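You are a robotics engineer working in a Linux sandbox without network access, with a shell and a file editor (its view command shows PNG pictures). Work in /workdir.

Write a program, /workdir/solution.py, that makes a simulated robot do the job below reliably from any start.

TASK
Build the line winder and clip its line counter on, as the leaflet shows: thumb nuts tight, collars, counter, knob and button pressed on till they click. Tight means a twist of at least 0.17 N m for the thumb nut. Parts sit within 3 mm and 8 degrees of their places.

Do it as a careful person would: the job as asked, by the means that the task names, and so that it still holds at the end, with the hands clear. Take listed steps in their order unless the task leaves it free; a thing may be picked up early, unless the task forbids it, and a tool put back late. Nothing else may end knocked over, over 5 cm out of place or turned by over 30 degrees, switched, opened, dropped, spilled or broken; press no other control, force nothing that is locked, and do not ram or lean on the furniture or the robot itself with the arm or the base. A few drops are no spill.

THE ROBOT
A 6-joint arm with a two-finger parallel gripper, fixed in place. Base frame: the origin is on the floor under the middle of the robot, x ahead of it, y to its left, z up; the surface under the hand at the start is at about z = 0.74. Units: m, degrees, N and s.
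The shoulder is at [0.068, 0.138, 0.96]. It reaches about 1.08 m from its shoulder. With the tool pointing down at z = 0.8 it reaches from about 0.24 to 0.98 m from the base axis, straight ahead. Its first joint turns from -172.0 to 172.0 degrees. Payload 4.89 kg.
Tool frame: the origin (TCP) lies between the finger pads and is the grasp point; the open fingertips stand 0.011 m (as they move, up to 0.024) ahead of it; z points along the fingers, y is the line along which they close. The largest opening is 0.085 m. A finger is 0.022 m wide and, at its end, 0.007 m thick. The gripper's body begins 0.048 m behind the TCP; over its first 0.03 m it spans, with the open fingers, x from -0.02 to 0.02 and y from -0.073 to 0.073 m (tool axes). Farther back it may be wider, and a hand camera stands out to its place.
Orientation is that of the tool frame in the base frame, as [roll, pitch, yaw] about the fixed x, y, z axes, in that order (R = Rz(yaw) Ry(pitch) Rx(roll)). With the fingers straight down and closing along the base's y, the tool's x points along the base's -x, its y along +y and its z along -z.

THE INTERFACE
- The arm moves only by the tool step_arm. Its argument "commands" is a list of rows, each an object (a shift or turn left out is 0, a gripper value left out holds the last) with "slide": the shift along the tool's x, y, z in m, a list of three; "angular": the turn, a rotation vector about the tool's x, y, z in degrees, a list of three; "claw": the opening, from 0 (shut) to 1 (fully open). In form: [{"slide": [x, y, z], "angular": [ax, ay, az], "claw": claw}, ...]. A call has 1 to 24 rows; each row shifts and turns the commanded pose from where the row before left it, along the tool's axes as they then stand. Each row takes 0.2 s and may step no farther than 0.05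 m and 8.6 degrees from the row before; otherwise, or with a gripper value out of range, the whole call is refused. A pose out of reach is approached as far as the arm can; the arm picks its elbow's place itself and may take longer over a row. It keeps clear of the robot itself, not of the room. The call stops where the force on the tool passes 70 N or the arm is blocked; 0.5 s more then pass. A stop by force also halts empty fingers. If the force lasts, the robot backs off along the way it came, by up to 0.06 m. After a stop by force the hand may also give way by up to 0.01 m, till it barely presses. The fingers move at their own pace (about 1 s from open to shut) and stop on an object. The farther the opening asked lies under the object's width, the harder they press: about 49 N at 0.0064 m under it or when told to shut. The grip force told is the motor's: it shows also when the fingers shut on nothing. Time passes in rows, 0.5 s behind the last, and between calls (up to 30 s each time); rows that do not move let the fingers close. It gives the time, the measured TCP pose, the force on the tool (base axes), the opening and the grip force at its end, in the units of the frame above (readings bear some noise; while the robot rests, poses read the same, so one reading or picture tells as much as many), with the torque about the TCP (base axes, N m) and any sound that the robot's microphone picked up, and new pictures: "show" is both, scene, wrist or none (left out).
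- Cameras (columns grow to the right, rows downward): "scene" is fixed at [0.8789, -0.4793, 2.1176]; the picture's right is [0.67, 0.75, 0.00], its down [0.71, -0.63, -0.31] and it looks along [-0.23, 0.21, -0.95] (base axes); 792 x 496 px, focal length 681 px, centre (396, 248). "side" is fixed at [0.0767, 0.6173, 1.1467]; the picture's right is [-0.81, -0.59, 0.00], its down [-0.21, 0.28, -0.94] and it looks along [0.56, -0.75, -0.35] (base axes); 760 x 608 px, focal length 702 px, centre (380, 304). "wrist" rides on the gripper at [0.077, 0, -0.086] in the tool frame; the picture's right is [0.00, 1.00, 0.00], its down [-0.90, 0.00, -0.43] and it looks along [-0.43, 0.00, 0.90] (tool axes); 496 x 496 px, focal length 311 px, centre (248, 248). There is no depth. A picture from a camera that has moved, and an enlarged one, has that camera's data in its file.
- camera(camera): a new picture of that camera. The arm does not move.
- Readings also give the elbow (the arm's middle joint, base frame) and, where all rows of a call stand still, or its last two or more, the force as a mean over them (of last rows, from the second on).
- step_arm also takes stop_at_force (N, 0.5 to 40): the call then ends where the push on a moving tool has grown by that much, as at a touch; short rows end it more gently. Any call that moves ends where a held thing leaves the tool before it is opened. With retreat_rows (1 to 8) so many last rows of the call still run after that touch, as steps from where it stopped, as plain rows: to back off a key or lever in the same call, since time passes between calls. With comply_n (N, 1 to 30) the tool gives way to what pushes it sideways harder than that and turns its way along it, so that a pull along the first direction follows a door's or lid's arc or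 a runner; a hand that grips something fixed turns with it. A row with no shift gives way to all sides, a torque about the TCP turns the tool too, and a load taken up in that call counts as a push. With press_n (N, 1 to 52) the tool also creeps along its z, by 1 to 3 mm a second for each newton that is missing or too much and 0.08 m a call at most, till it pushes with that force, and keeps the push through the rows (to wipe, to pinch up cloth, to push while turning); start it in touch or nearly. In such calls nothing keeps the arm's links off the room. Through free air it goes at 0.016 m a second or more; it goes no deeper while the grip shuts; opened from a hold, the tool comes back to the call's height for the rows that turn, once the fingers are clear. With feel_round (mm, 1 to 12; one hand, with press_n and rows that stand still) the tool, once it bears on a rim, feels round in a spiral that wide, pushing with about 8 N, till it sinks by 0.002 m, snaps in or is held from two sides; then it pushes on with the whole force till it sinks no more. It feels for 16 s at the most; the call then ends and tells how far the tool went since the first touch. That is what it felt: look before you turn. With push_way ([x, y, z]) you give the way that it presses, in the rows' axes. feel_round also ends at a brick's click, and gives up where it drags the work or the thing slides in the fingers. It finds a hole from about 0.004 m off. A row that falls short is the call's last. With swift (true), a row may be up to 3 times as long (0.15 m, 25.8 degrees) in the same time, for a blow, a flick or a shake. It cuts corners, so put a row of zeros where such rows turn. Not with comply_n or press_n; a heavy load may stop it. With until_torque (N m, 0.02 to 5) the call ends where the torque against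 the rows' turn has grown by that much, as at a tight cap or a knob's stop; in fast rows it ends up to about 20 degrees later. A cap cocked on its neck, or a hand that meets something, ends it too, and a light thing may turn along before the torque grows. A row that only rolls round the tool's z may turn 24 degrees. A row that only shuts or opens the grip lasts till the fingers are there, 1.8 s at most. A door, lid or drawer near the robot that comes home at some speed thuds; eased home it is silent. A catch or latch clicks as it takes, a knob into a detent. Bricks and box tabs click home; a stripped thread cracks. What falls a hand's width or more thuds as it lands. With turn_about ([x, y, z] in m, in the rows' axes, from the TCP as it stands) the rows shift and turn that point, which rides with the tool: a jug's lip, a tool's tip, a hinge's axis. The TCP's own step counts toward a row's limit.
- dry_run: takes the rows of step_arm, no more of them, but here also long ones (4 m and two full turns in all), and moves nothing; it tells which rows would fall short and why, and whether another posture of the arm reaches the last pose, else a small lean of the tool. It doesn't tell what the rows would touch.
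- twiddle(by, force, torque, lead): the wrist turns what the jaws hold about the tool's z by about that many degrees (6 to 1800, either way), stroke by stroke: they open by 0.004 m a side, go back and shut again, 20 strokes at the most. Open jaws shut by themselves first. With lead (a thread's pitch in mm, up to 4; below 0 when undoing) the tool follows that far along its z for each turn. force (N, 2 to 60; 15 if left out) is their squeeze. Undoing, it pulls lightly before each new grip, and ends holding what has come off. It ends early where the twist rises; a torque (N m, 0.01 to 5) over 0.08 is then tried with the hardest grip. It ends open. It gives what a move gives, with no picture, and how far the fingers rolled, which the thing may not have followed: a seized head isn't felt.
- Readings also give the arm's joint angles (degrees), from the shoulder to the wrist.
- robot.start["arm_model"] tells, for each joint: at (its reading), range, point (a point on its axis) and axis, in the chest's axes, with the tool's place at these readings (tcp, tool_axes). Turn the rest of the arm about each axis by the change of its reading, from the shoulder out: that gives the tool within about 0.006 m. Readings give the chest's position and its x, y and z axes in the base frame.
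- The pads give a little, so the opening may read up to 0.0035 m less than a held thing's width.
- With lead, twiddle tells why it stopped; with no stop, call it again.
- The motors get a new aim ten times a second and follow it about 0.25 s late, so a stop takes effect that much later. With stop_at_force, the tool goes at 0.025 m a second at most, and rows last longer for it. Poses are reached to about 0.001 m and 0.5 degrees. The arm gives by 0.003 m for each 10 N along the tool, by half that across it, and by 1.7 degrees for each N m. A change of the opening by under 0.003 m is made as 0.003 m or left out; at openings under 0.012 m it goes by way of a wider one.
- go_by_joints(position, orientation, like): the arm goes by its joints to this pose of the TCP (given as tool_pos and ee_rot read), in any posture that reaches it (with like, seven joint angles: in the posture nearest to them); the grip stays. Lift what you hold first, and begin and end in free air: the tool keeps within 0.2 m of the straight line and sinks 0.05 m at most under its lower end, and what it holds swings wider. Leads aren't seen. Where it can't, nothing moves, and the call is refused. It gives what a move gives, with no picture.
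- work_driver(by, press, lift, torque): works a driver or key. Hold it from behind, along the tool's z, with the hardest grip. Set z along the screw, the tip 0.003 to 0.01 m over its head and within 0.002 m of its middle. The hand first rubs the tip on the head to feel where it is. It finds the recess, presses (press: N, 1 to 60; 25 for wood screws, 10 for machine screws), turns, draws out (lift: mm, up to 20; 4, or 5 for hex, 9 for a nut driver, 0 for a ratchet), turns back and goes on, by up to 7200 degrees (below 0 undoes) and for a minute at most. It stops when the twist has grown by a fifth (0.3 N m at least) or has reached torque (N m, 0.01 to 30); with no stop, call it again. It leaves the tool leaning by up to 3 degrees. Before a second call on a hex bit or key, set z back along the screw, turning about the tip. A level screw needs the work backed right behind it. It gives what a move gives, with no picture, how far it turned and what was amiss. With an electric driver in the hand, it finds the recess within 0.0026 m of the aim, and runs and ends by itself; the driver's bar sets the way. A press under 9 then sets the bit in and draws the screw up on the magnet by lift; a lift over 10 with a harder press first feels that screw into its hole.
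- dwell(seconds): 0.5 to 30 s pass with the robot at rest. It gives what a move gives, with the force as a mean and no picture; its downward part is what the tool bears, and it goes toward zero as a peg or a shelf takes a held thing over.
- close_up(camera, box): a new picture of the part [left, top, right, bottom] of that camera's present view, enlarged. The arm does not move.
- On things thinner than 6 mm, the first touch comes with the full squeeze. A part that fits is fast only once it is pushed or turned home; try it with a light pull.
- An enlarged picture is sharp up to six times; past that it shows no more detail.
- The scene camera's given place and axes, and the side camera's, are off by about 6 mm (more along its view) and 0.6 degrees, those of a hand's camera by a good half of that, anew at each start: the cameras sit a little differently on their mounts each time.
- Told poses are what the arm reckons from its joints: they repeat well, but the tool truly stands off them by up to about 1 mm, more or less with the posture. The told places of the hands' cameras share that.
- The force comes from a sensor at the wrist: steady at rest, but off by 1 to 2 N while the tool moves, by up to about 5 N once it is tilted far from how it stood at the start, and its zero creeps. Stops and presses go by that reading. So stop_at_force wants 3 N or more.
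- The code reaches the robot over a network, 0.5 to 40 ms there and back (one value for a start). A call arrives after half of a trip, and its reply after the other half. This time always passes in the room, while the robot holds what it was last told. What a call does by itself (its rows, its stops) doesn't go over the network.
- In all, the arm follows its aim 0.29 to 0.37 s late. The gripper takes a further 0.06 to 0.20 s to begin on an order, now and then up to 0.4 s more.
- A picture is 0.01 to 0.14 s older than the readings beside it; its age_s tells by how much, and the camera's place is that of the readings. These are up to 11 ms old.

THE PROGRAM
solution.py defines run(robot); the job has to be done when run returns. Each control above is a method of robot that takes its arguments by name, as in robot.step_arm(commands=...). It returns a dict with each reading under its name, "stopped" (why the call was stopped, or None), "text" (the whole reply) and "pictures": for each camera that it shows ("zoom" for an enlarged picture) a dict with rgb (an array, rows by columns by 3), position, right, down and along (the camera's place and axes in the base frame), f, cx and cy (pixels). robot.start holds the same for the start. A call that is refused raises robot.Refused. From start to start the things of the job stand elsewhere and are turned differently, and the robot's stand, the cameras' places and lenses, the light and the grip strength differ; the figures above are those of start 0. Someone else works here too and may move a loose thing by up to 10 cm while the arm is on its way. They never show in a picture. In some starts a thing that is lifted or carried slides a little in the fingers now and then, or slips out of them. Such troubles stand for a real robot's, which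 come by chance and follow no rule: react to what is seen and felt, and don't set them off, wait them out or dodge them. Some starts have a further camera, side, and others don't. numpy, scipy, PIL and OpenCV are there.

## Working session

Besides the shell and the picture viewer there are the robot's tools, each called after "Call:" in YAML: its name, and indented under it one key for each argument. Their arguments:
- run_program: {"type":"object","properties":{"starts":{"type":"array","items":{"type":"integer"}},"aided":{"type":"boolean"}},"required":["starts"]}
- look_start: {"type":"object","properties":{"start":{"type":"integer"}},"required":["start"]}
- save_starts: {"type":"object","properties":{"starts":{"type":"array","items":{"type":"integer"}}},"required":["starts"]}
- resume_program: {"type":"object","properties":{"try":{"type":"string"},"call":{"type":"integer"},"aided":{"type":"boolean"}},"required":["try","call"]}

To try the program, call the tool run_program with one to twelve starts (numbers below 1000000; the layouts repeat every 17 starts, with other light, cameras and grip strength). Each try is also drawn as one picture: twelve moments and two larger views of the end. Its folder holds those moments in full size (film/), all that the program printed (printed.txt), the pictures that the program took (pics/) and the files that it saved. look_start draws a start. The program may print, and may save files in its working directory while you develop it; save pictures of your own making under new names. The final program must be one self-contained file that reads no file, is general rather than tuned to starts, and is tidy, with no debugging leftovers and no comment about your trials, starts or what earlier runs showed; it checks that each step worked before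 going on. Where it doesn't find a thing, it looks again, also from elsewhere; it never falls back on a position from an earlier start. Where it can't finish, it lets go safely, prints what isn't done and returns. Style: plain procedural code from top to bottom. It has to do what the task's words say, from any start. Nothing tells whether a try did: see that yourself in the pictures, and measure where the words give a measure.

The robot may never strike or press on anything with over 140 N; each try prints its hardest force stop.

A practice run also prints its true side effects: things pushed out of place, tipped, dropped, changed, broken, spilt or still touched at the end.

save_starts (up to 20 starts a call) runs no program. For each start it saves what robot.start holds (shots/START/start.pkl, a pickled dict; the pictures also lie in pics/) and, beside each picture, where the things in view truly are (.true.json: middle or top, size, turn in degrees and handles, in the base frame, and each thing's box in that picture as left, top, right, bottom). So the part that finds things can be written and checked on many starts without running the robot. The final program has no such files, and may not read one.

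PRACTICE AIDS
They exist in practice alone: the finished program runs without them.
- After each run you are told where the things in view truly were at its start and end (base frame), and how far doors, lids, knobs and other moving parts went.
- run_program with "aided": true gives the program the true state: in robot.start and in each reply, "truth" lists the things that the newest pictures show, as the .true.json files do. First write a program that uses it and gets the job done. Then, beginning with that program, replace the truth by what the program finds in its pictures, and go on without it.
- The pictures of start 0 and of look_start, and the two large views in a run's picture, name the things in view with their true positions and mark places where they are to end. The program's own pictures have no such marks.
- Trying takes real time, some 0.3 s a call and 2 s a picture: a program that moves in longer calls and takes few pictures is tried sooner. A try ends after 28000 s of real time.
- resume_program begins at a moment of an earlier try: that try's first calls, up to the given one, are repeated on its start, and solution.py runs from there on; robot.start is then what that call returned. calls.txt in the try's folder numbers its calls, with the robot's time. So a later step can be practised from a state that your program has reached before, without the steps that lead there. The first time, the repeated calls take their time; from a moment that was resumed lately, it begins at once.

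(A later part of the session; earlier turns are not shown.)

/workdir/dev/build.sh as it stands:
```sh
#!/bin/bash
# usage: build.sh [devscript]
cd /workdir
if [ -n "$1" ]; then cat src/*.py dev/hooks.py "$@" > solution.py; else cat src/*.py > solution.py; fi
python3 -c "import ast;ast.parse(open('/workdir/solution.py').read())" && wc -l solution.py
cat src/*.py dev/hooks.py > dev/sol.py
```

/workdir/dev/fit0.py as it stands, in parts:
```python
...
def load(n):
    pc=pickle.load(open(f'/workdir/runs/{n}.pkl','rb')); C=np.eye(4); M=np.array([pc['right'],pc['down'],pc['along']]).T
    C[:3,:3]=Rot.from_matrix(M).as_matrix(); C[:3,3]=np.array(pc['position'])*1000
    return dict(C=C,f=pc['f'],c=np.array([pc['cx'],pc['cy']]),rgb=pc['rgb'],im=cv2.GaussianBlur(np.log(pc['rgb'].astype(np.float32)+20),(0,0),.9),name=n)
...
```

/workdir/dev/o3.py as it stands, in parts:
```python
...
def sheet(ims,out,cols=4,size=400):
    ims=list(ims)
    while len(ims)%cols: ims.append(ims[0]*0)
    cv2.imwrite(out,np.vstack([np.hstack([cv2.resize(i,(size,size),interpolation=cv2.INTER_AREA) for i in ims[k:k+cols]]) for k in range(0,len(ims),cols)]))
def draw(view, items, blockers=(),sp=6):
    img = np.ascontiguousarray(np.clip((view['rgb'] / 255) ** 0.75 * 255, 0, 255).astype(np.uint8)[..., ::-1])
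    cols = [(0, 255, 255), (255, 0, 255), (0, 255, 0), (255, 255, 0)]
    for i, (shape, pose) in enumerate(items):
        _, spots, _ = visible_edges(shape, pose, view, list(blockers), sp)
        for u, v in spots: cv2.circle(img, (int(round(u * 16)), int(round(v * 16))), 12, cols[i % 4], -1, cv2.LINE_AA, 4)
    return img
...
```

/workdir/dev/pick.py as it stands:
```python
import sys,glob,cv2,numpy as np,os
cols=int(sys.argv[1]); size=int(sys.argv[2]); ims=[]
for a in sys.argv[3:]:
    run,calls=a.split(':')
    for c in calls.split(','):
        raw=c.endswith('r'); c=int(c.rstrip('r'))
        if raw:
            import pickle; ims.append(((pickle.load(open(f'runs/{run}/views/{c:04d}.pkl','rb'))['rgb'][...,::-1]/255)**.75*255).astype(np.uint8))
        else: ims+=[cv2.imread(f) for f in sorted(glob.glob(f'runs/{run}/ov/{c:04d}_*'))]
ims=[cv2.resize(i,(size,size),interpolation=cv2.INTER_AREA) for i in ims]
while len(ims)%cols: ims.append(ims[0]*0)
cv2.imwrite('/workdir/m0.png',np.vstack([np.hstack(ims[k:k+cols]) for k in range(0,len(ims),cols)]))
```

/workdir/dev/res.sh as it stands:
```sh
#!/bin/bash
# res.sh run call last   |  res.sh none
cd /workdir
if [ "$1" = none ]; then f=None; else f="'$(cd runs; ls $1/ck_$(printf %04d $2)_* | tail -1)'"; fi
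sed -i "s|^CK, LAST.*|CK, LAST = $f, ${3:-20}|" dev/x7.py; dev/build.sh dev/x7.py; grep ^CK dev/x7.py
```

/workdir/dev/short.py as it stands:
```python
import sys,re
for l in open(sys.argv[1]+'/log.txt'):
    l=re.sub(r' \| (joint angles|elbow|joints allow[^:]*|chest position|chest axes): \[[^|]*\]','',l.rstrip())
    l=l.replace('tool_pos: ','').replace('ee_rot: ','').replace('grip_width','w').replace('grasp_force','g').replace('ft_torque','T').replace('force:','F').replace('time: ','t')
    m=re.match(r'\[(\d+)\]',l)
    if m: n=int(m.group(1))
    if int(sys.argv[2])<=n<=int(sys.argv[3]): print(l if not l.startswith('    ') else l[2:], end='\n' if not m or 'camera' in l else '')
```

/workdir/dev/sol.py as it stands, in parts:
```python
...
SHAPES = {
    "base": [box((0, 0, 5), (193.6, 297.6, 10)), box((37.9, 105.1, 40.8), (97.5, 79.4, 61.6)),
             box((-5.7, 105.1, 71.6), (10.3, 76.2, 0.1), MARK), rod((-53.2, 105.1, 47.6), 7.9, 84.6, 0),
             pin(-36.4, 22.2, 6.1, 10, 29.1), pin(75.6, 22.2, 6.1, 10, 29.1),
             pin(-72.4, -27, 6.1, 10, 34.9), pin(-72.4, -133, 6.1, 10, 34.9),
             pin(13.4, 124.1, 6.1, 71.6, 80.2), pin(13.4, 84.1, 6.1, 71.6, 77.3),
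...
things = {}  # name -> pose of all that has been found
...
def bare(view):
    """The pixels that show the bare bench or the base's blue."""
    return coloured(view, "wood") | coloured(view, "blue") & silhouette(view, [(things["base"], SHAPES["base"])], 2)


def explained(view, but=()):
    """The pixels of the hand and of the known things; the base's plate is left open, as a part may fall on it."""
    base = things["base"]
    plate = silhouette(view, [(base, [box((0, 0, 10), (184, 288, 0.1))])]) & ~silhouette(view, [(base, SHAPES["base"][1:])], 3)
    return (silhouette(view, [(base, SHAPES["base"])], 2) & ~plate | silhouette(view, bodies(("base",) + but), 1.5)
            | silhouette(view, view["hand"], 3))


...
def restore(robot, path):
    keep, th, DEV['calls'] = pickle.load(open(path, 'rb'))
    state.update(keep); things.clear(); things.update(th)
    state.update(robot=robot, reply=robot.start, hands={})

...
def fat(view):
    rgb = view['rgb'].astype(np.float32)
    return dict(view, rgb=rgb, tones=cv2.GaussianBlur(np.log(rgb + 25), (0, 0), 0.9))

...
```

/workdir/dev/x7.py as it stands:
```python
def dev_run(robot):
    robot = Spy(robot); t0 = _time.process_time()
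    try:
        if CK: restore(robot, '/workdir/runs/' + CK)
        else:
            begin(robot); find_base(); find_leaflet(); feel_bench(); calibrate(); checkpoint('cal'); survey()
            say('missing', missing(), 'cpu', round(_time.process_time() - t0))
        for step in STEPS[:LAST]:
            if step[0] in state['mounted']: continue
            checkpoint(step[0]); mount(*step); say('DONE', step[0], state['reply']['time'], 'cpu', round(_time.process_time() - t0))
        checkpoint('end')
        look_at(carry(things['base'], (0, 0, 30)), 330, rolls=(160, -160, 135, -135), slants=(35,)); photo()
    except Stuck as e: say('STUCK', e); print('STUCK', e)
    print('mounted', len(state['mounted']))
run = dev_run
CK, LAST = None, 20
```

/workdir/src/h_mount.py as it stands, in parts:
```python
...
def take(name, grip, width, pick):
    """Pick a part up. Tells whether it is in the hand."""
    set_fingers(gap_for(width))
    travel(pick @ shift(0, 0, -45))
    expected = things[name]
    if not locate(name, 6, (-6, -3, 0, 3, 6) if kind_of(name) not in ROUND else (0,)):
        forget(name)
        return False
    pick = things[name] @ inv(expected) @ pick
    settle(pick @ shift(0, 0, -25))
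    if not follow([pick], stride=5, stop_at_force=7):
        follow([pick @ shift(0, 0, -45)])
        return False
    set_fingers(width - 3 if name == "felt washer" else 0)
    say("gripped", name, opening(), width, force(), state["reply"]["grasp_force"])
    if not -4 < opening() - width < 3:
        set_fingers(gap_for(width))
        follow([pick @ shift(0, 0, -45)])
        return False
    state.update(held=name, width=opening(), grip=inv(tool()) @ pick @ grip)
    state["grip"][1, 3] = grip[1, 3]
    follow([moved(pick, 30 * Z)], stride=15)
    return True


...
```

View /workdir/m0.png

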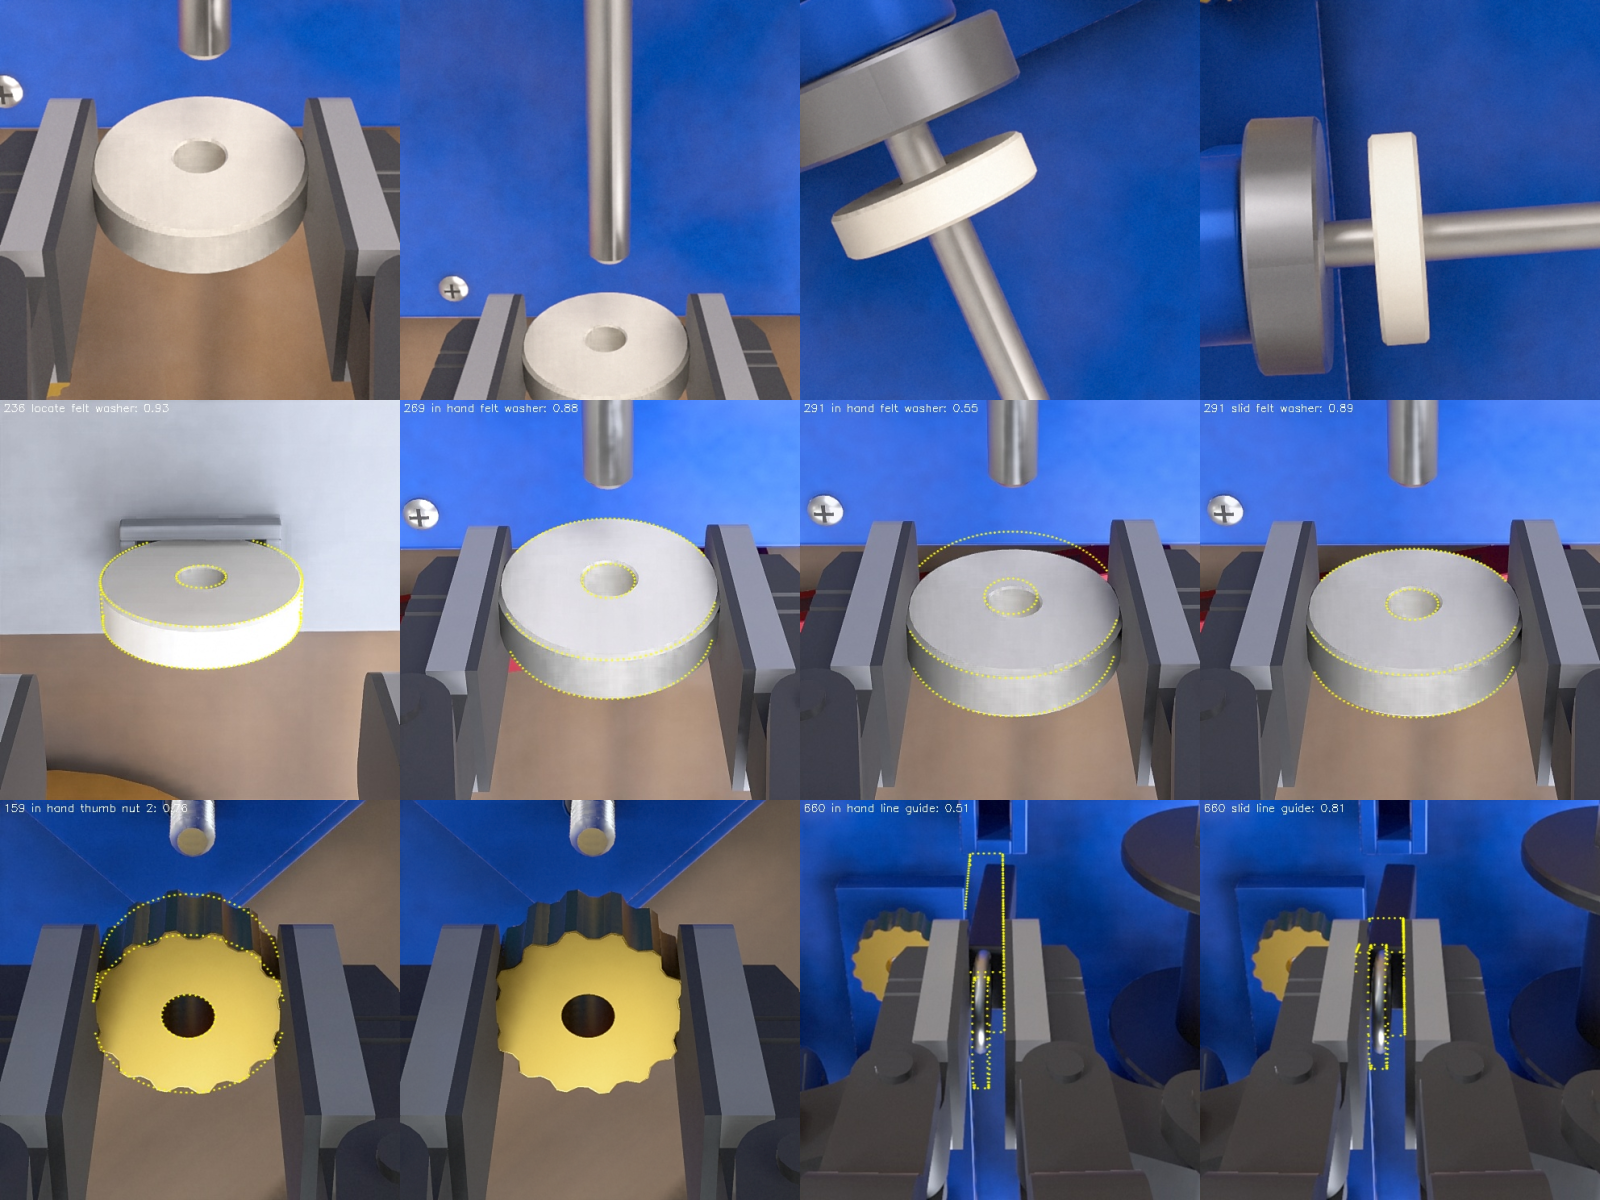

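```bash
cd /workdir && python3 dev/short.py runs/018_start57 650 672 | cut -c1-300;  python3 dev/short.py runs/018_start61 236 241 | cut -c1-300; python3 dev/short.py runs/018_start62 152 168 | cut -c1-300; python3 dev/pick.py 3 520 018_start54:613r,613 018_start57:660r,661r,654
```

```text
[650] step_arm {'commands': 1}  t1168.1 | [0.6059, 0.5707, 0.8785] | [179.7, 0.1, 135.0] | F [-0.3, 0.2, -0.3] | mean F [-0.47, 0.19, -0.33] | T: [-0.03, -0.03, -0.04] | w: 0.0849 | g: 0.0
[651] close_up {'camera': 'wrist', 'box': [189, 203, 305, 319]}
## seated tool block fit 1.00 [ 0.23 -0.18  0.72] [ 0.14 -0.11 -0.07]
## DONE tool block 1168.1 cpu 91
[652] step_arm {'commands': 1}  t1170.2 | [0.6059, 0.5708, 0.8784] | [179.7, 0.1, 135.0] | F [-0.8, -0.1, -0.4] | mean F [-0.46, 0.21, -0.33] | T: [0.01, -0.09, -0.03] | w: 0.017 | g: 0.1
[653] step_arm {'commands': 13}  t1173.5 | [0.4462, 0.6314, 0.8507] | [179.9, 0.0, -135.0] | F [0.0, -0.1, 0.1] | T: [0.02, 0.01, -0.02] | w: 0.017 | g: 0.0
[654] close_up {'camera': 'wrist', 'box': [180, 194, 316, 330]}
## locate line guide fit 0.90 [-1.19 -0.47  0.01] [-0.    0.   -0.83]
[655] step_arm {'commands': 2}  t1174.7 | [0.4448, 0.6311, 0.8313] | [179.9, 0.1, -136.1] | F [-0.1, 0.3, 0.4] | T: [-0.05, -0.01, -0.01] | w: 0.017 | g: 0.1
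[656] step_arm {'commands': 5, 'stop_at_force': 7}  t1176.3 | [0.4447, 0.6313, 0.8057] | [179.9, 0.1, -136.0] | F [-0.1, 0.5, 0.4] | T: [-0.09, -0.03, 0.0] | w: 0.017 | g: 0.0
[657] step_arm {'commands': 1}  t1177.8 | [0.4447, 0.6313, 0.8058] | [179.9, 0.1, -136.1] | F [-0.3, 0.5, 0.5] | mean F [-0.19, 0.67, 0.47] | T: [-0.08, -0.07, 0.0] | w: 0.0081 | g: 50.5
## gripped line guide 8.1 7.9 [-0.3  0.5  0.5] 50.5
[658] step_arm {'commands': 3}  t1179.0 | [0.4448, 0.6312, 0.8363] | [179.9, 0.1, -136.0] | F [0.1, 0.5, -0.6] | T: [-0.08, 0.01, -0.02] | w: 0.0081 | g: 33.6
[659] step_arm {'commands': 11}  t1182.5 | [0.5604, 0.4424, 0.8351] | [-180.0, -0.1, -135.1] | F [-0.2, 0.6, 0.0] | T: [-0.1, -0.01, -0.01] | w: 0.0081 | g: 50.8
[660] close_up {'camera': 'wrist', 'box': [155, 223, 339, 407]}
## in hand line guide fit 0.51 [ 0.81 -0.71 -0.01] [0.02 0.72 0.09]
## slid line guide fit 0.81 [ 6.46 -0.67 -9.75] [  0.07 -24.35   0.02]
[661] close_up {'camera': 'wrist', 'box': [197, 174, 301, 278]}
## host line guide fit 0.92 [-0.63 -0.08  0.16] [0.   0.   0.04]
[662] step_arm {'commands': 3}  t1184.0 | [0.5549, 0.4388, 0.8355] | [179.8, -24.6, -135.0] | F [1.2, -0.5, -0.9] | T: [0.02, 0.2, -0.06] | w: 0.0081 | g: 50.6
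[663] step_arm {'commands': 1}  t1184.9 | [0.5578, 0.4413, 0.8279] | [179.9, -24.4, -135.1] | F [3.1, 4.1, 23.2] | T: [-0.13, 0.26, -0.03] | w: 0.0081 | g: 50.8
[664] step_arm {'commands': 1}  t1185.7 | [0.5569, 0.4405, 0.8235] | [179.9, -23.8, -135.1] | F [6.6, 9.5, 35.9] | T: [-0.05, 0.25, -0.06] | w: 0.0081 | g: 50.2
[665] step_arm {'commands': 1}  t1186.6 | [0.556, 0.4396, 0.8186] | [-180.0, -23.7, -135.1] | F [8.2, 9.3, 38.1] | T: [-0.06, 0.19, -0.03] | w: 0.0081 | g: 51.2
[666] step_arm {'commands': 3, 'stop_at_force': 8}  t1187.8 | [0.5549, 0.4385, 0.8101] | [180.0, -24.7, -135.1] | F [8.2, 8.3, 38.9] | T: [-0.03, 0.23, -0.03] | w: 0.0081 | g: 50.3
## try 0 0 in 3.82 [  5.96  -0.37 -12.21] [0.12 0.35 0.03] [ 8.2  8.3 38.9]
[667] step_arm {'commands': 3, 'stop_at_force': 8}  t1189.2 | [0.5536, 0.437, 0.7959] | [180.0, -24.9, -135.1] | F [1.2, -0.6, 2.3] | T: [0.01, 0.15, -0.05] | w: 0.0081 | g: 50.6 | stopped in row 3: the force on the tool changed by as much as was asked; the commanded pose now lies on the row's line,
##    slid -0.62 [ 1.2 -0.6  2.3]
[668] step_arm {'commands': 1}  t1190.4 | [0.5531, 0.4361, 0.7952] | [179.9, -24.9, -135.1] | F [0.9, 0.0, 0.0] | mean F [1.19, -0.17, 1.06] | T: [-0.03, 0.19, -0.04] | w: 0.0167 | g: 0.1
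[669] step_arm {'commands': 3}  t1191.7 | [0.5682, 0.4512, 0.8404] | [180.0, -24.8, -135.1] | F [0.9, -0.6, -1.1] | T: [0.0, 0.17, -0.04] | w: 0.0167 | g: 0.1
[670] step_arm {'commands': 1}  t1193.5 | [0.5682, 0.4512, 0.8405] | [180.0, -24.9, -135.1] | F [0.8, -0.8, -1.1] | mean F [0.75, -0.66, -1.05] | T: [0.02, 0.16, -0.04] | w: 0.0853 | g: 0.1
[671] close_up {'camera': 'wrist', 'box': [205, 218, 289, 302]}
## seated line guide fit 0.30 [-0.65 -0.78 -0.23] [-0.16 -0.2  -0.94]
## forget line guide
[672] step_arm {'commands': 1}  t1194.5 | [0.5682, 0.4512, 0.8405] | [180.0, -24.9, -135.1] | F [1.0, -0.5, -1.2] | mean F [0.74, -0.59, -1.08] | T: [-0.02, 0.2, -0.04] | w: 0.0853 | g: 0.0
[236] close_up {'camera': 'wrist', 'box': [184, 198, 316, 330]}
## locate felt washer fit 0.93 [-1.78  0.27 -0.03] [-0.08 -0.08  0.42]
[237] step_arm {'commands': 2}  t504.1 | [0.9524, 0.0444, 0.8046] | [179.9, 0.2, 135.5] | F [-0.4, 0.4, -0.1] | T: [-0.07, -0.05, 0.0] | w: 0.0447 | g: 0.1
[238] step_arm {'commands': 5, 'stop_at_force': 7}  t505.7 | [0.952, 0.0445, 0.7793] | [179.9, 0.2, 135.5] | F [0.1, 0.6, -0.3] | T: [-0.08, -0.01, 0.0] | w: 0.0447 | g: 0.1
[239] step_arm {'commands': 1}  t507.8 | [0.952, 0.0445, 0.7796] | [179.9, 0.2, 135.5] | F [0.3, 0.3, -0.5] | mean F [0.24, 0.43, -0.2] | T: [-0.05, 0.02, 0.0] | w: 0.0328 | g: 0.2
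## gripped felt washer 32.8 35.4 [ 0.3  0.3 -0.5] 0.2
[240] step_arm {'commands': 2}  t508.5 | [0.9518, 0.0445, 0.7924] | [179.8, 0.2, 135.5] | F [-0.2, 1.0, -0.1] | T: [-0.14, -0.02, -0.02] | w: 0.0339 | g: 5.8 | stopped in row 1: the held thing left the tool; the commanded pose is now the measured one
## LOST felt washer t508.5
[0.9518, 0.0445, 0.7924]
[179.8, 0.2, 135.5]
F [-0.2, 1.0, -0.1]
T: [-0.14, -0.02, -0.02]
w: 0.0339
g: 5.8
joint angles: [-5.8, 69.3, 0.0,
## forget felt washer
[241] step_arm {'commands': 1}  t510.1 | [0.9517, 0.0445, 0.7919] | [179.8, 0.2, 135.5] | F [-0.1, 0.8, -0.4] | mean F [0.01, 0.6, -0.25] | T: [-0.11, -0.02, -0.02] | w: 0.0853 | g: 0.0
[152] step_arm {'commands': 1}  t269.3 | [0.5648, -0.0354, 0.8127] | [179.9, -0.1, 164.9] | F [-0.5, -0.3, 0.3] | T: [0.07, -0.07, 0.01] | w: 0.0331 | g: 0.0
[153] close_up {'camera': 'wrist', 'box': [186, 196, 304, 314]}
## locate thumb nut 2 fit 0.76 [-0.47  0.53 -0.02] [0.   0.01 0.  ]
[154] step_arm {'commands': 2}  t270.5 | [0.5639, -0.0353, 0.7927] | [179.9, -0.1, 164.9] | F [-0.1, -0.6, 0.1] | T: [0.08, -0.03, 0.02] | w: 0.0331 | g: 0.0
[155] step_arm {'commands': 5, 'stop_at_force': 7}  t272.2 | [0.564, -0.0355, 0.7678] | [179.9, -0.1, 164.9] | F [-0.5, -0.5, 0.1] | T: [0.1, -0.08, 0.01] | w: 0.0331 | g: 0.0
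[156] step_arm {'commands': 1}  t273.6 | [0.564, -0.0356, 0.768] | [179.9, -0.1, 164.9] | F [-0.6, -0.4, 0.4] | mean F [-0.45, -0.49, 0.28] | T: [0.07, -0.09, 0.01] | w: 0.0238 | g: 45.9
## gripped thumb nut 2 23.8 23.6 [-0.6 -0.4  0.4] 45.9
[157] step_arm {'commands': 3}  t274.9 | [0.5636, -0.0354, 0.7974] | [179.9, -0.1, 164.9] | F [-0.1, 0.1, -1.0] | T: [0.0, -0.02, -0.04] | w: 0.0238 | g: 46.2
[158] step_arm {'commands': 13}  t278.6 | [0.8089, -0.0698, 0.8041] | [179.9, 0.0, 134.8] | F [-0.8, -0.3, -0.5] | T: [0.07, -0.12, 0.01] | w: 0.0241 | g: 46.0
[159] close_up {'camera': 'wrist', 'box': [186, 243, 308, 365]}
## in hand thumb nut 2 fit 0.76 [2.59 0.01 0.52] [ 0.01 -0.09 -0.  ]
[160] close_up {'camera': 'wrist', 'box': [167, 167, 329, 329]}
## host thumb nut 2 fit 0.98 [-0.72  0.53 -0.27] [0.   0.02 0.09]
[161] step_arm {'commands': 1}  t279.7 | [0.7998, -0.0605, 0.8042] | [179.9, 0.0, 134.8] | F [0.3, 0.0, -0.9] | T: [0.01, 0.03, -0.01] | w: 0.0241 | g: 46.3
[162] step_arm {'commands': 1}  t280.6 | [0.8001, -0.0609, 0.8021] | [179.9, 0.0, 134.8] | F [-1.0, -0.2, 4.2] | T: [0.06, 0.03, 0.0] | w: 0.0241 | g: 45.9
[163] step_arm {'commands': 1}  t281.6 | [0.8001, -0.061, 0.8021] | [179.8, -0.2, 134.8] | F [1.1, -2.0, 6.7] | T: [0.0, -0.07, 0.01] | w: 0.0241 | g: 46.2
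[164] step_arm {'commands': 1}  t282.4 | [0.7996, -0.0606, 0.8021] | [179.7, 0.0, 134.8] | F [2.5, -2.8, 8.9] | T: [-0.01, -0.13, 0.01] | w: 0.0241 | g: 45.5
[165] step_arm {'commands': 3, 'stop_at_force': 8}  t283.6 | [0.7996, -0.0605, 0.8021] | [179.9, -0.1, 134.8] | F [-0.1, -0.5, 0.0] | T: [0.1, -0.05, 0.0] | w: 0.0241 | g: 45.6 | stopped in row 3: the force on the tool changed by as much as was asked; the commanded pose now lies on the row's line, a
## try 0 0 in -4.94 [ -0.65  -0.31 -15.94] [-0.   -0.12 -0.  ] [-0.1 -0.5  0. ]
[166] step_arm {'commands': 1}  t284.4 | [0.7981, -0.0585, 0.7997] | [180.0, -0.7, 134.8] | F [-0.2, -1.0, -0.4] | T: [0.15, -0.04, -0.01] | w: 0.0241 | g: 45.7
[167] step_arm {'commands': 1}  t285.3 | [0.7977, -0.0584, 0.7995] | [179.9, -0.4, 134.8] | F [2.3, -2.2, -0.6] | T: [0.05, -0.11, -0.01] | w: 0.0241 | g: 45.9
[168] step_arm {'commands': 1}  t286.2 | [0.798, -0.0585, 0.8005] | [179.9, -0.6, 134.8] | F [0.9, -0.7, -0.9] | T: [0.07, 0.04, 0.01] | w: 0.0241 | g: 46.3
```

View /workdir/m0.png

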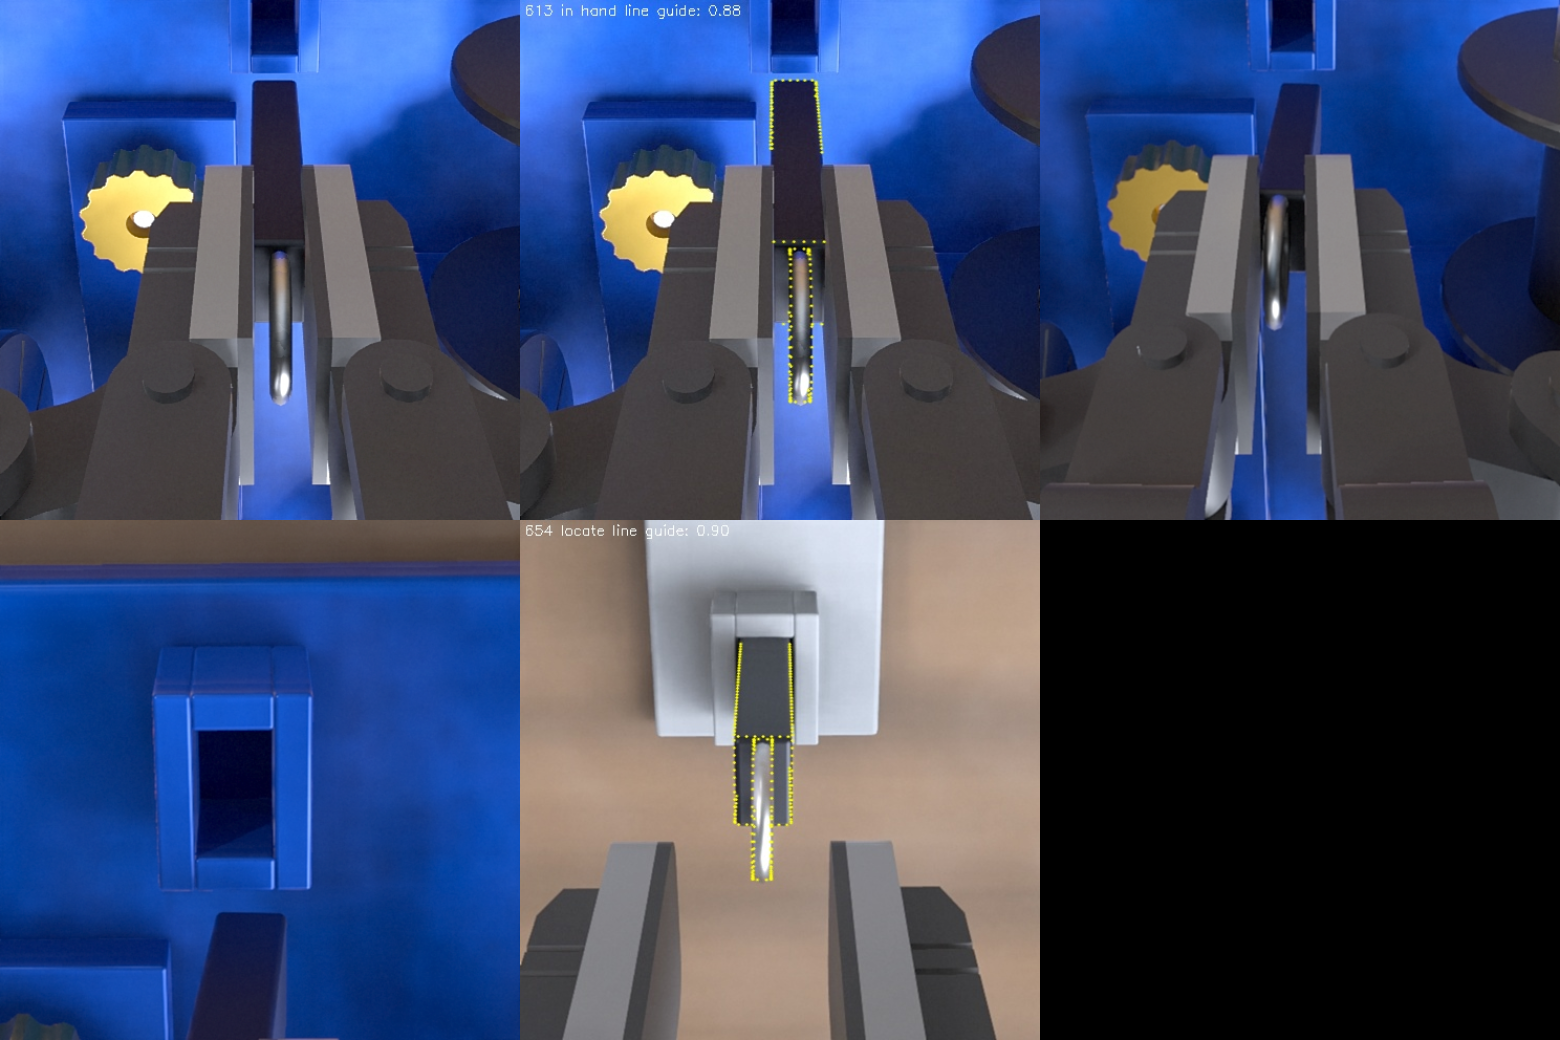

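```bash
cd /workdir && grep -v "      try" runs/018_start62/say.txt | head -24 | cut -c1-120; grep -v "      try" runs/018_start67/say.txt | head -32 | cut -c1-120; grep -n "camera {" runs/018_start67/log.txt | head -12;  grep -n "camera {" runs/018_start62/log.txt | head -12
```

```text
[4] leaflet  fit 0.62 [157.75 -42.74   0.01] [-2.22 28.54  8.8 ]
[29] identify shaft rack fit 0.74 [-92.27 266.79   0.03] [ 0.01 -0.13 -0.02]
[30] identify axle upright fit 0.76 [124.91 351.84  -0.06] [ 0.1  -0.1   7.25]
[31] identify tool block fit 0.89 [-214.11  234.53   -0.07] [  0.    -0.02 -77.89]
[32] identify thumb nut 1 fit 0.56 [ 78.71 182.03  -0.02] [-0.   -0.01  0.08]
[33] identify thumb nut 2 fit 0.64 [-158.1    44.68   -0.05] [-0.01 -0.01  0.08]
[34] identify jog button fit 0.72 [-109.05    7.67   -0.  ] [ 0.   -0.01  0.08]
[35] identify speed knob fit 0.46 [-263.91   46.73   -0.08] [-0.   -0.03  0.09]
[38] identify axle rack fit 0.33 [225.83 109.69   0.02] [-0.03  0.04 98.57]
[39] identify thumb nut 3 fit 0.58 [  20.18 -180.69    0.04] [-0.02 -0.01  0.08]
[40] identify thumb nut 4 fit 0.58 [  80.16 -195.      0.06] [-0.02 -0.02  0.08]
[43] identify line counter fit 0.48 [-171.88 -369.29   14.21] [ -15.09 -110.35  126.43]
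[45] forget thumb nut 1
[46] identify counter rail fit 0.89 [-277.52 -189.62   -0.06] [  -0.     -0.02 -104.72]
[50] identify counter shoe fit 0.55 [ 272.6  -357.98    0.1 ] [-0.02 -0.04  1.69]
[51] identify thumb nut 1 fit 0.28 [  14.65 -413.27    0.08] [-0.01 -0.01  0.08]
[51] leaflet 0.75 [156.98 -44.54   0.52] [-2.35 28.66  8.49]
[51] missing ['thumb nut 1'] cpu 21
[54] locate axle upright fit 0.74 [-0.9   0.8  -0.14] [-0.07  0.03  0.21]
[59] gripped axle upright 32.0 31.7 [-1.  -0.5  3.1] 45.9
[62] in hand axle upright fit 0.77 [0.13 0.19 0.16] [ 0.12 -0.52  0.07]
[63] host axle upright fit 0.85 [-0.02  0.28 -0.67] [-0.01 -0.01  0.08]
[66] try 0 0 in 4.55 [ -0.18  -0.79 -14.45] [-0.03  0.11  0.19] [ 0.  -0.2 -2.1]
[67]    slid 0.75 [-0.7 -0.3 -1.9]
[4] leaflet  fit 0.45 [166.98 -49.63   0.  ] [-0.92 28.59  3.62]
[29] identify shaft rack fit 0.76 [-92.26 267.12  -0.05] [-0.02 -0.1   0.01]
[30] identify tool block fit 0.53 [ 29.44 175.02  -0.02] [ -0.04   0.02 122.78]
[31] identify thumb nut 1 fit 0.49 [-140.73  117.22   -0.08] [-0.   -0.02  0.09]
[32] identify jog button fit 0.76 [-213.76  -21.44   -0.08] [ 0.01 -0.03  0.09]
[33] identify speed knob fit 0.52 [-264.02   35.2    -0.13] [ 0.01 -0.03  0.09]
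[36] identify axle upright fit 0.62 [ 47.7  335.24  -0.06] [ 0.08 -0.03  0.28]
[38] forget tool block
[39] identify counter shoe fit 0.72 [ 106.45 -198.67   -0.03] [  0.01  -0.   105.21]
[40] identify thumb nut 2 fit 0.56 [ -28.19 -225.5    -0.01] [-0.01 -0.02  0.09]
[41] identify tool block fit 0.85 [ 29.05 174.42  -0.04] [ -0.02  -0.   122.24]
[44] identify counter rail fit 0.80 [-283.98 -106.04   -0.29] [-0.04  0.01 83.05]
[45] identify thumb nut 3 fit 0.56 [-222.87 -241.37   -0.08] [-0.   -0.01  0.09]
[46] identify thumb nut 4 fit 0.31 [  14.67 -413.04    0.02] [-0.01 -0.02  0.09]
[51] identify axle rack fit 0.75 [  55.36 -389.57    0.17] [ 0.01 -0.03  0.05]
[52] identify line counter fit 0.08 [ -18.31 -591.89    0.02] [   0.03   -0.02 -167.22]
[53] identify line counter fit 0.45 [ 139.81 -475.97   14.2 ] [-76.66  37.43 -42.33]
[56] leaflet 0.54 [171.43 -57.73   0.14] [-0.89 28.58  3.66]
[56] missing ['thumb nut 4'] cpu 23
[61] locate axle upright fit 0.83 [-0.89  0.22 -0.04] [-0.05 -0.   -0.23]
[66] gripped axle upright 32.0 31.7 [-1.3  0.   0.6] 42.4
[69] in hand axle upright fit 0.84 [ 0.31 -0.41  0.15] [ 0.09 -0.6  -0.03]
[70] host axle upright fit 0.82 [-0.52  0.04 -0.58] [-0.02 -0.04  0.1 ]
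[75] try 0 0 in 4.45 [ -0.12  -0.41 -14.56] [ 0.09  0.15 -0.08] [ 0.2  0.  -2. ]
[76]    slid 0.55 [-0.4  0.2 -2.5]
[80] seated axle upright fit 0.74 [ 0.04  0.19 -0.08] [ 0.02 -0.36  0.11]
[80] DONE axle upright 117.9 cpu 25
[83] locate thumb nut 1 fit 0.64 [-0.85 -0.37 -0.02] [-0.  0.  0.]
[87] gripped thumb nut 1 23.5 23.6 [-0.1  0.3 -0.2] 42.4
[90] in hand thumb nut 1 fit 0.72 [ 0.24 -0.27 -0.12] [-0.01  0.17 -0.  ]
[91] host thumb nut 1 fit 0.94 [-0.66 -0.38 -0.05] [-0.   -0.    0.01]
[94] try 0 0 in 4.69 [-0.16  0.21 -6.31] [ 0.08  0.15 -0.  ] [-0.1  0.5 -0.2]
3:[2] camera {'camera': 'wrist'}
6:[4] camera {'camera': 'wrist'}
46:[28] camera {'camera': 'wrist'}
79:[35] camera {'camera': 'wrist'}
86:[38] camera {'camera': 'wrist'}
109:[43] camera {'camera': 'wrist'}
132:[50] camera {'camera': 'wrist'}
157:[56] camera {'camera': 'wrist'}
185:[69] camera {'camera': 'wrist'}
688:[288] camera {'camera': 'wrist'}
1069:[459] camera {'camera': 'wrist'}
1210:[519] camera {'camera': 'wrist'}
3:[2] camera {'camera': 'wrist'}
6:[4] camera {'camera': 'wrist'}
46:[28] camera {'camera': 'wrist'}
88:[37] camera {'camera': 'wrist'}
101:[42] camera {'camera': 'wrist'}
116:[45] camera {'camera': 'wrist'}
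126:[49] camera {'camera': 'wrist'}
157:[62] camera {'camera': 'wrist'}
184:[74] camera {'camera': 'wrist'}
```

View /workdir/runs/018_start67/film.png

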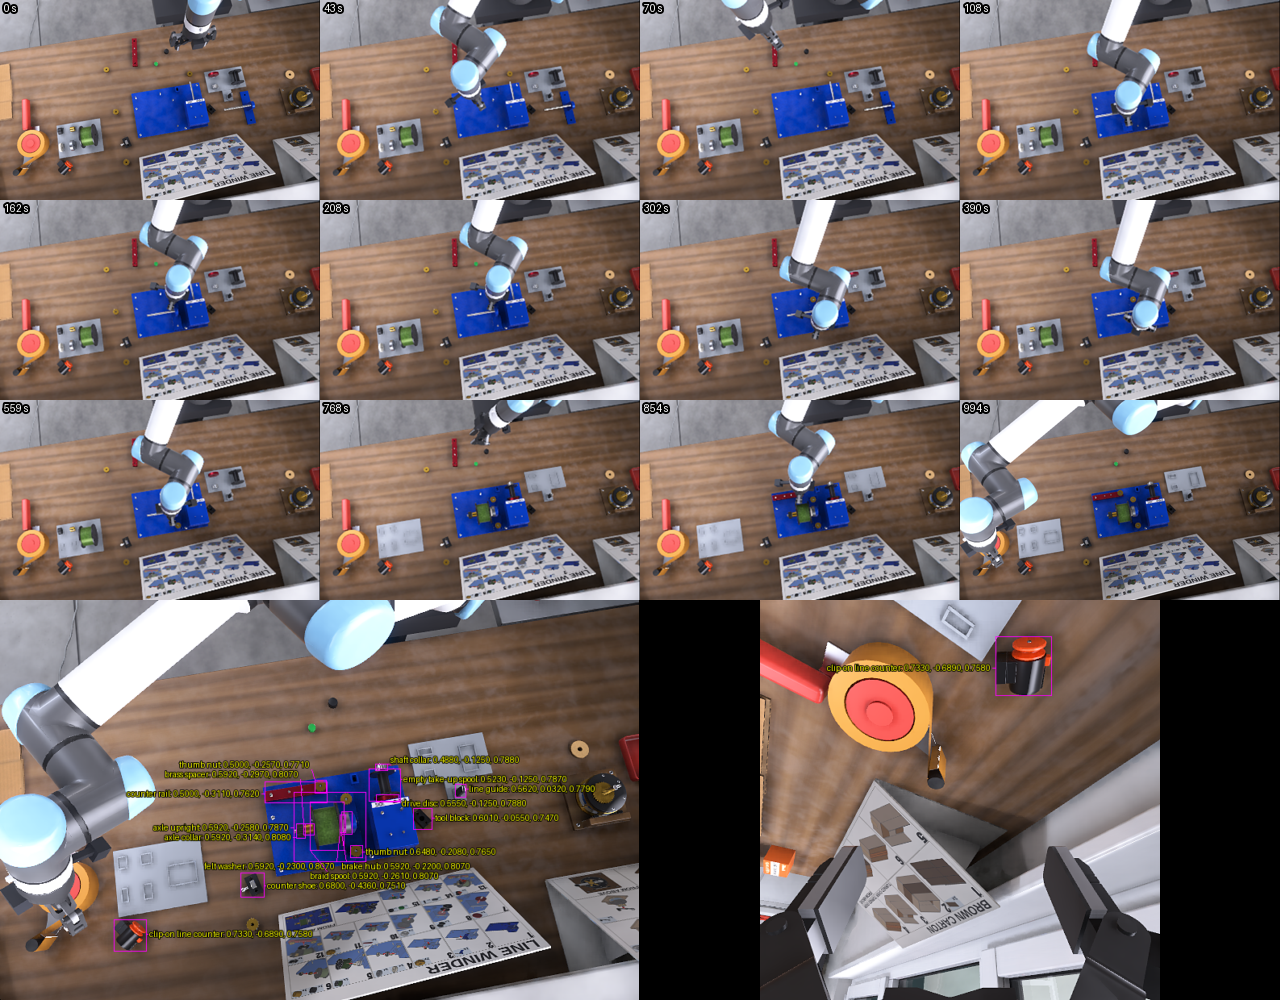

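```bash
cd /workdir && cat > dev/o13.py <<'EOF'
import sys; sys.path.insert(0,'/workdir/dev')
from o3 import *
class R: start={}
run=sys.argv[1]; ck=sys.argv[2]
restore(R, sorted(glob.glob(f'runs/{run}/ck_*{ck}*.pkl'))[0])
ims=[]
for c in sys.argv[3].split(','):
    v=fat(pickle.load(open(f'runs/{run}/views/{int(c):04d}.pkl','rb')))
    img=draw(v,[(SHAPES['leaflet'],things['leaflet'])] if 'leaflet' in things else [])
    e=explained(v); s=~bare(v)&~e
    cv2.drawContours(img,cv2.findContours(e.astype(np.uint8),cv2.RETR_LIST,cv2.CHAIN_APPROX_NONE)[0],-1,(0,255,0),1)
    cv2.drawContours(img,cv2.findContours(cv2.morphologyEx(s.astype(np.uint8),cv2.MORPH_OPEN,np.ones((4,4))),cv2.RETR_LIST,cv2.CHAIN_APPROX_NONE)[0],-1,(255,0,255),1)
    ims.append(img)
sheet(ims,'m0.png',3,496)
EOF
python3 dev/o13.py 018_start67 upright 4,28,35,38,43,50,56,519; ls runs/018_start67/views | tail -22 | tr '\n' ' '
```

```text
0446.pkl 0456.pkl 0459.pkl 0460.pkl 0463.pkl 0469.pkl 0470.pkl 0514.pkl 0519.pkl 0521.pkl 0523.pkl 0524.pkl 0526.pkl 0529.pkl 0531.pkl 0535.pkl 0537.pkl 0541.pkl 0544.pkl 0546.pkl 0548.pkl 0549.pkl 
```

View /workdir/m0.png

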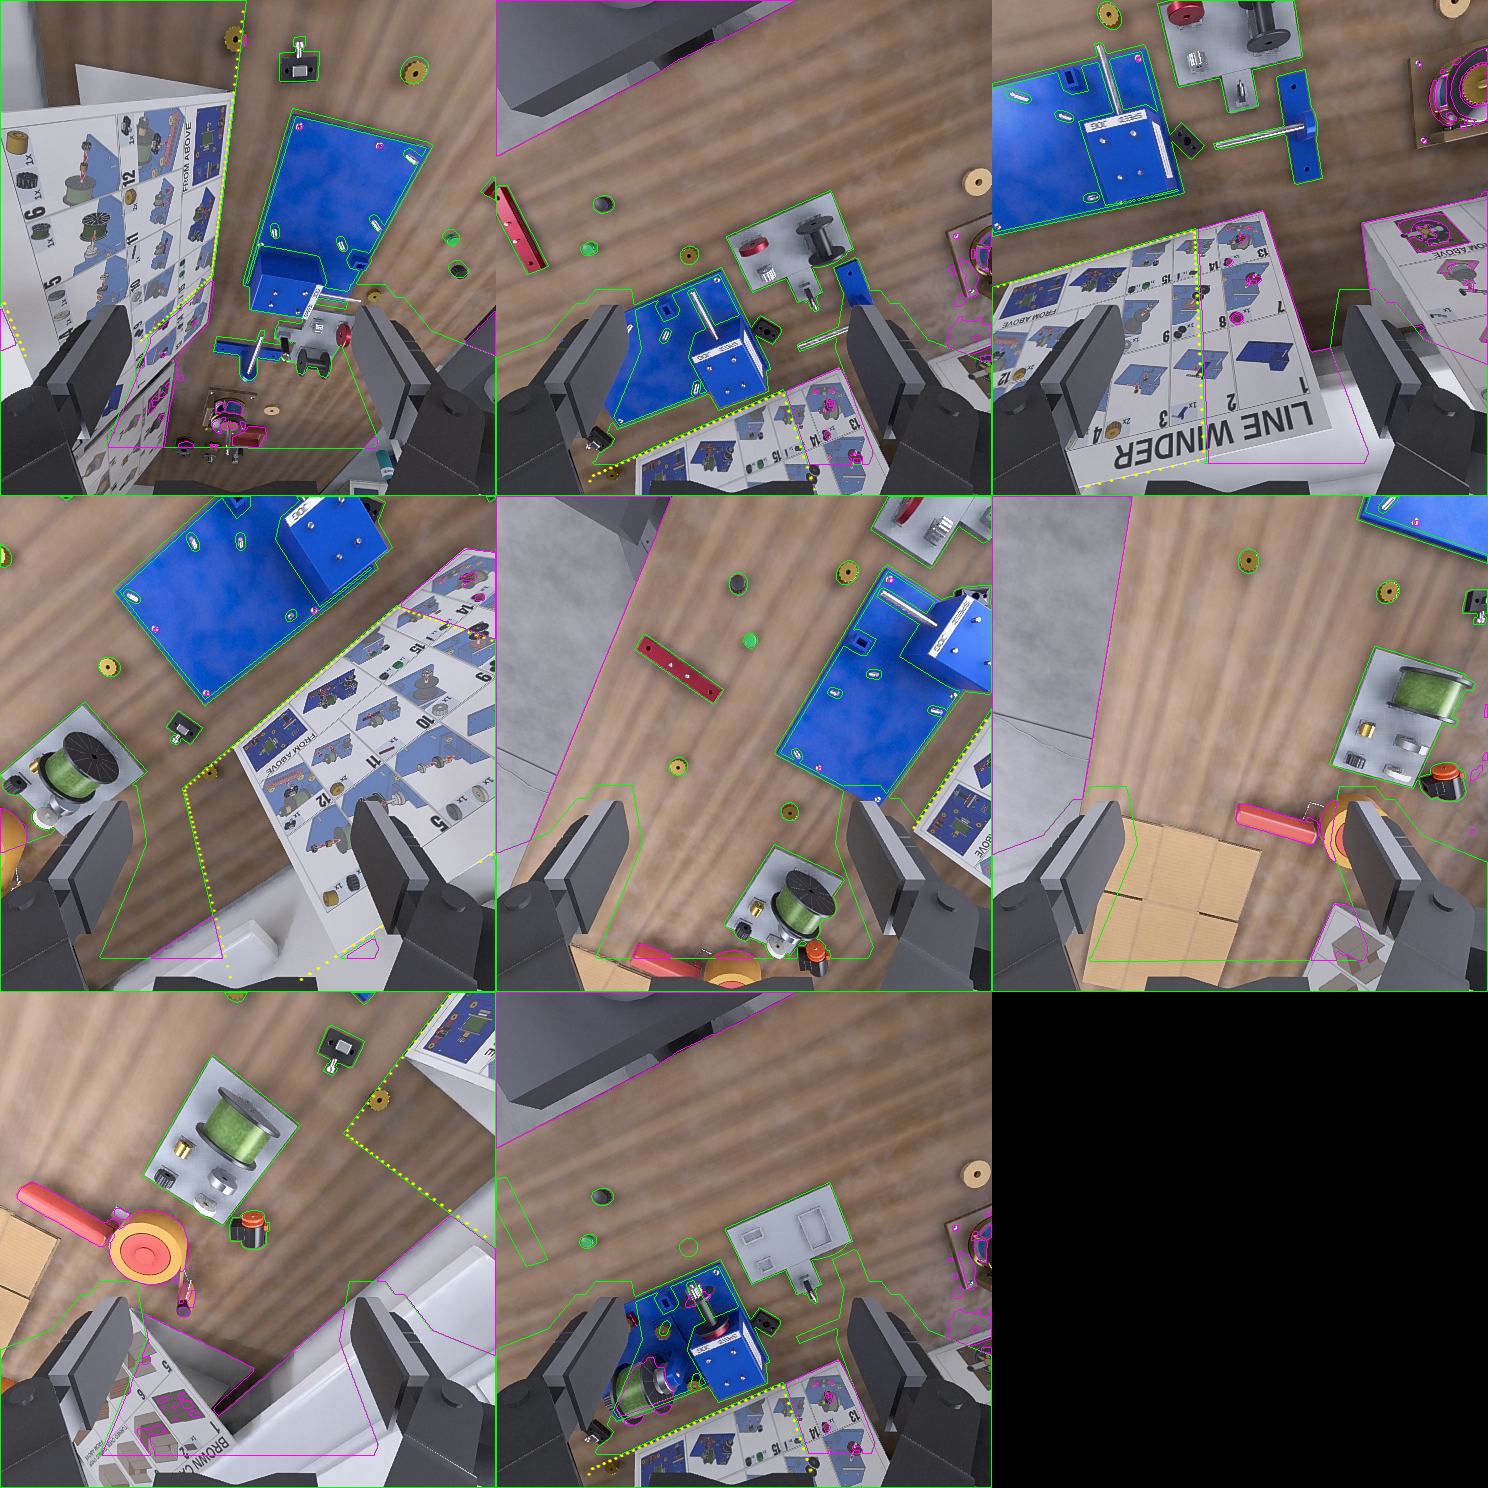

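```bash
cd /workdir && cp -r src src_018 && sed -i 's/set_fingers(width - 3 if name == "felt washer" else 0)/set_fingers(0)/; s/if not -4 < opening() - width < 3:/if not -7 < opening() - width < 3:/' src/h_mount.py && ls runs/018_start54/ck_* | head -8 && dev/res.sh 018_start54 240 5
```

```text
runs/018_start54/ck_0026_cal.pkl
runs/018_start54/ck_0054_axle_upright.pkl
runs/018_start54/ck_0079_thumb_nut_1.pkl
runs/018_start54/ck_0147_thumb_nut_2.pkl
runs/018_start54/ck_0219_brake_hub.pkl
runs/018_start54/ck_0240_felt_washer.pkl
runs/018_start54/ck_0267_braid_spool.pkl
runs/018_start54/ck_0285_brass_spacer.pkl
1671 solution.py
CK, LAST = '018_start54/ck_0240_felt_washer.pkl', 5
```

Call:
resume_program:
  try: "018_start54"
  call: 240

```text
start 54: the program ran to its end; ended at 617 s after 69 calls; force stops 0; side effects: none; picture: runs/019_start54/film.png
truly, at the start (base frame, m): axle upright middle [0.363, 0.6, 0.777], turned 138.0 degrees; brake hub middle [0.884, 0.112, 0.768], turned 45.0 degrees; felt washer middle [0.918, 0.078, 0.764], turned 45.0 degrees; braid spool middle [0.815, 0.147, 0.79], turned 45.0 degrees; brass spacer middle [0.834, 0.066, 0.756], turned 45.0 degrees; drive disc middle [0.298, 0.418, 0.769], turned -45.0 degrees; empty take-up spool middle [0.253, 0.505, 0.773], turned -45.0 degrees; counter rail middle [0.539, 0.075, 0.752], turned -10.0 degrees; counter shoe middle [0.867, 0.358, 0.751], turned -58.0 degrees; line guide middle [0.339, 0.526, 0.779], turned -45.0 degrees; tool block middle [0.493, 0.549, 0.747], turned 78.0 degrees; axle collar middle [0.869, 0.031, 0.759], turned 45.0 degrees; shaft collar middle [0.334, 0.455, 0.757], turned -45.0 degrees; clip-on line counter middle [0.751, 0.051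, 0.758], turned -174.0 degrees; thumb nut middle [0.237, 0.252, 0.747], turned -170.0 degrees; thumb nut middle [0.341, 0.298, 0.747], turned 89.0 degrees
truly, at the end (base frame, m): axle upright middle [0.566, 0.342, 0.787], turned 179.0 degrees; brake hub middle [0.539, 0.369, 0.807], turned 45.0 degrees; felt washer middle [0.586, -0.08, 0.744], turned -19.0 degrees; braid spool middle [0.815, 0.147, 0.79], turned 45.0 degrees; brass spacer middle [0.834, 0.066, 0.756], turned 45.0 degrees; drive disc middle [0.298, 0.418, 0.769], turned -45.0 degrees; empty take-up spool middle [0.253, 0.505, 0.773], turned -45.0 degrees; counter rail middle [0.539, 0.075, 0.752], turned -10.0 degrees; counter shoe middle [0.867, 0.358, 0.751], turned -58.0 degrees; line guide middle [0.339, 0.526, 0.779], turned -45.0 degrees; tool block middle [0.493, 0.549, 0.747], turned 78.0 degrees; axle collar middle [0.869, 0.031, 0.759], turned 45.0 degrees; shaft collar middle [0.334, 0.455, 0.757], turned -45.0 degrees; clip-on line counter middle [0.751, 0.051, 0.758], turned -174.0 degrees; thumb nut middle [0.57, 0.417, 0.765], turned 152.0 degrees; thumb nut middle [0.491, 0.338, 0.765], turned 68.0 degrees
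STUCK the felt washer can't be gripped where it lies
mounted 4
```

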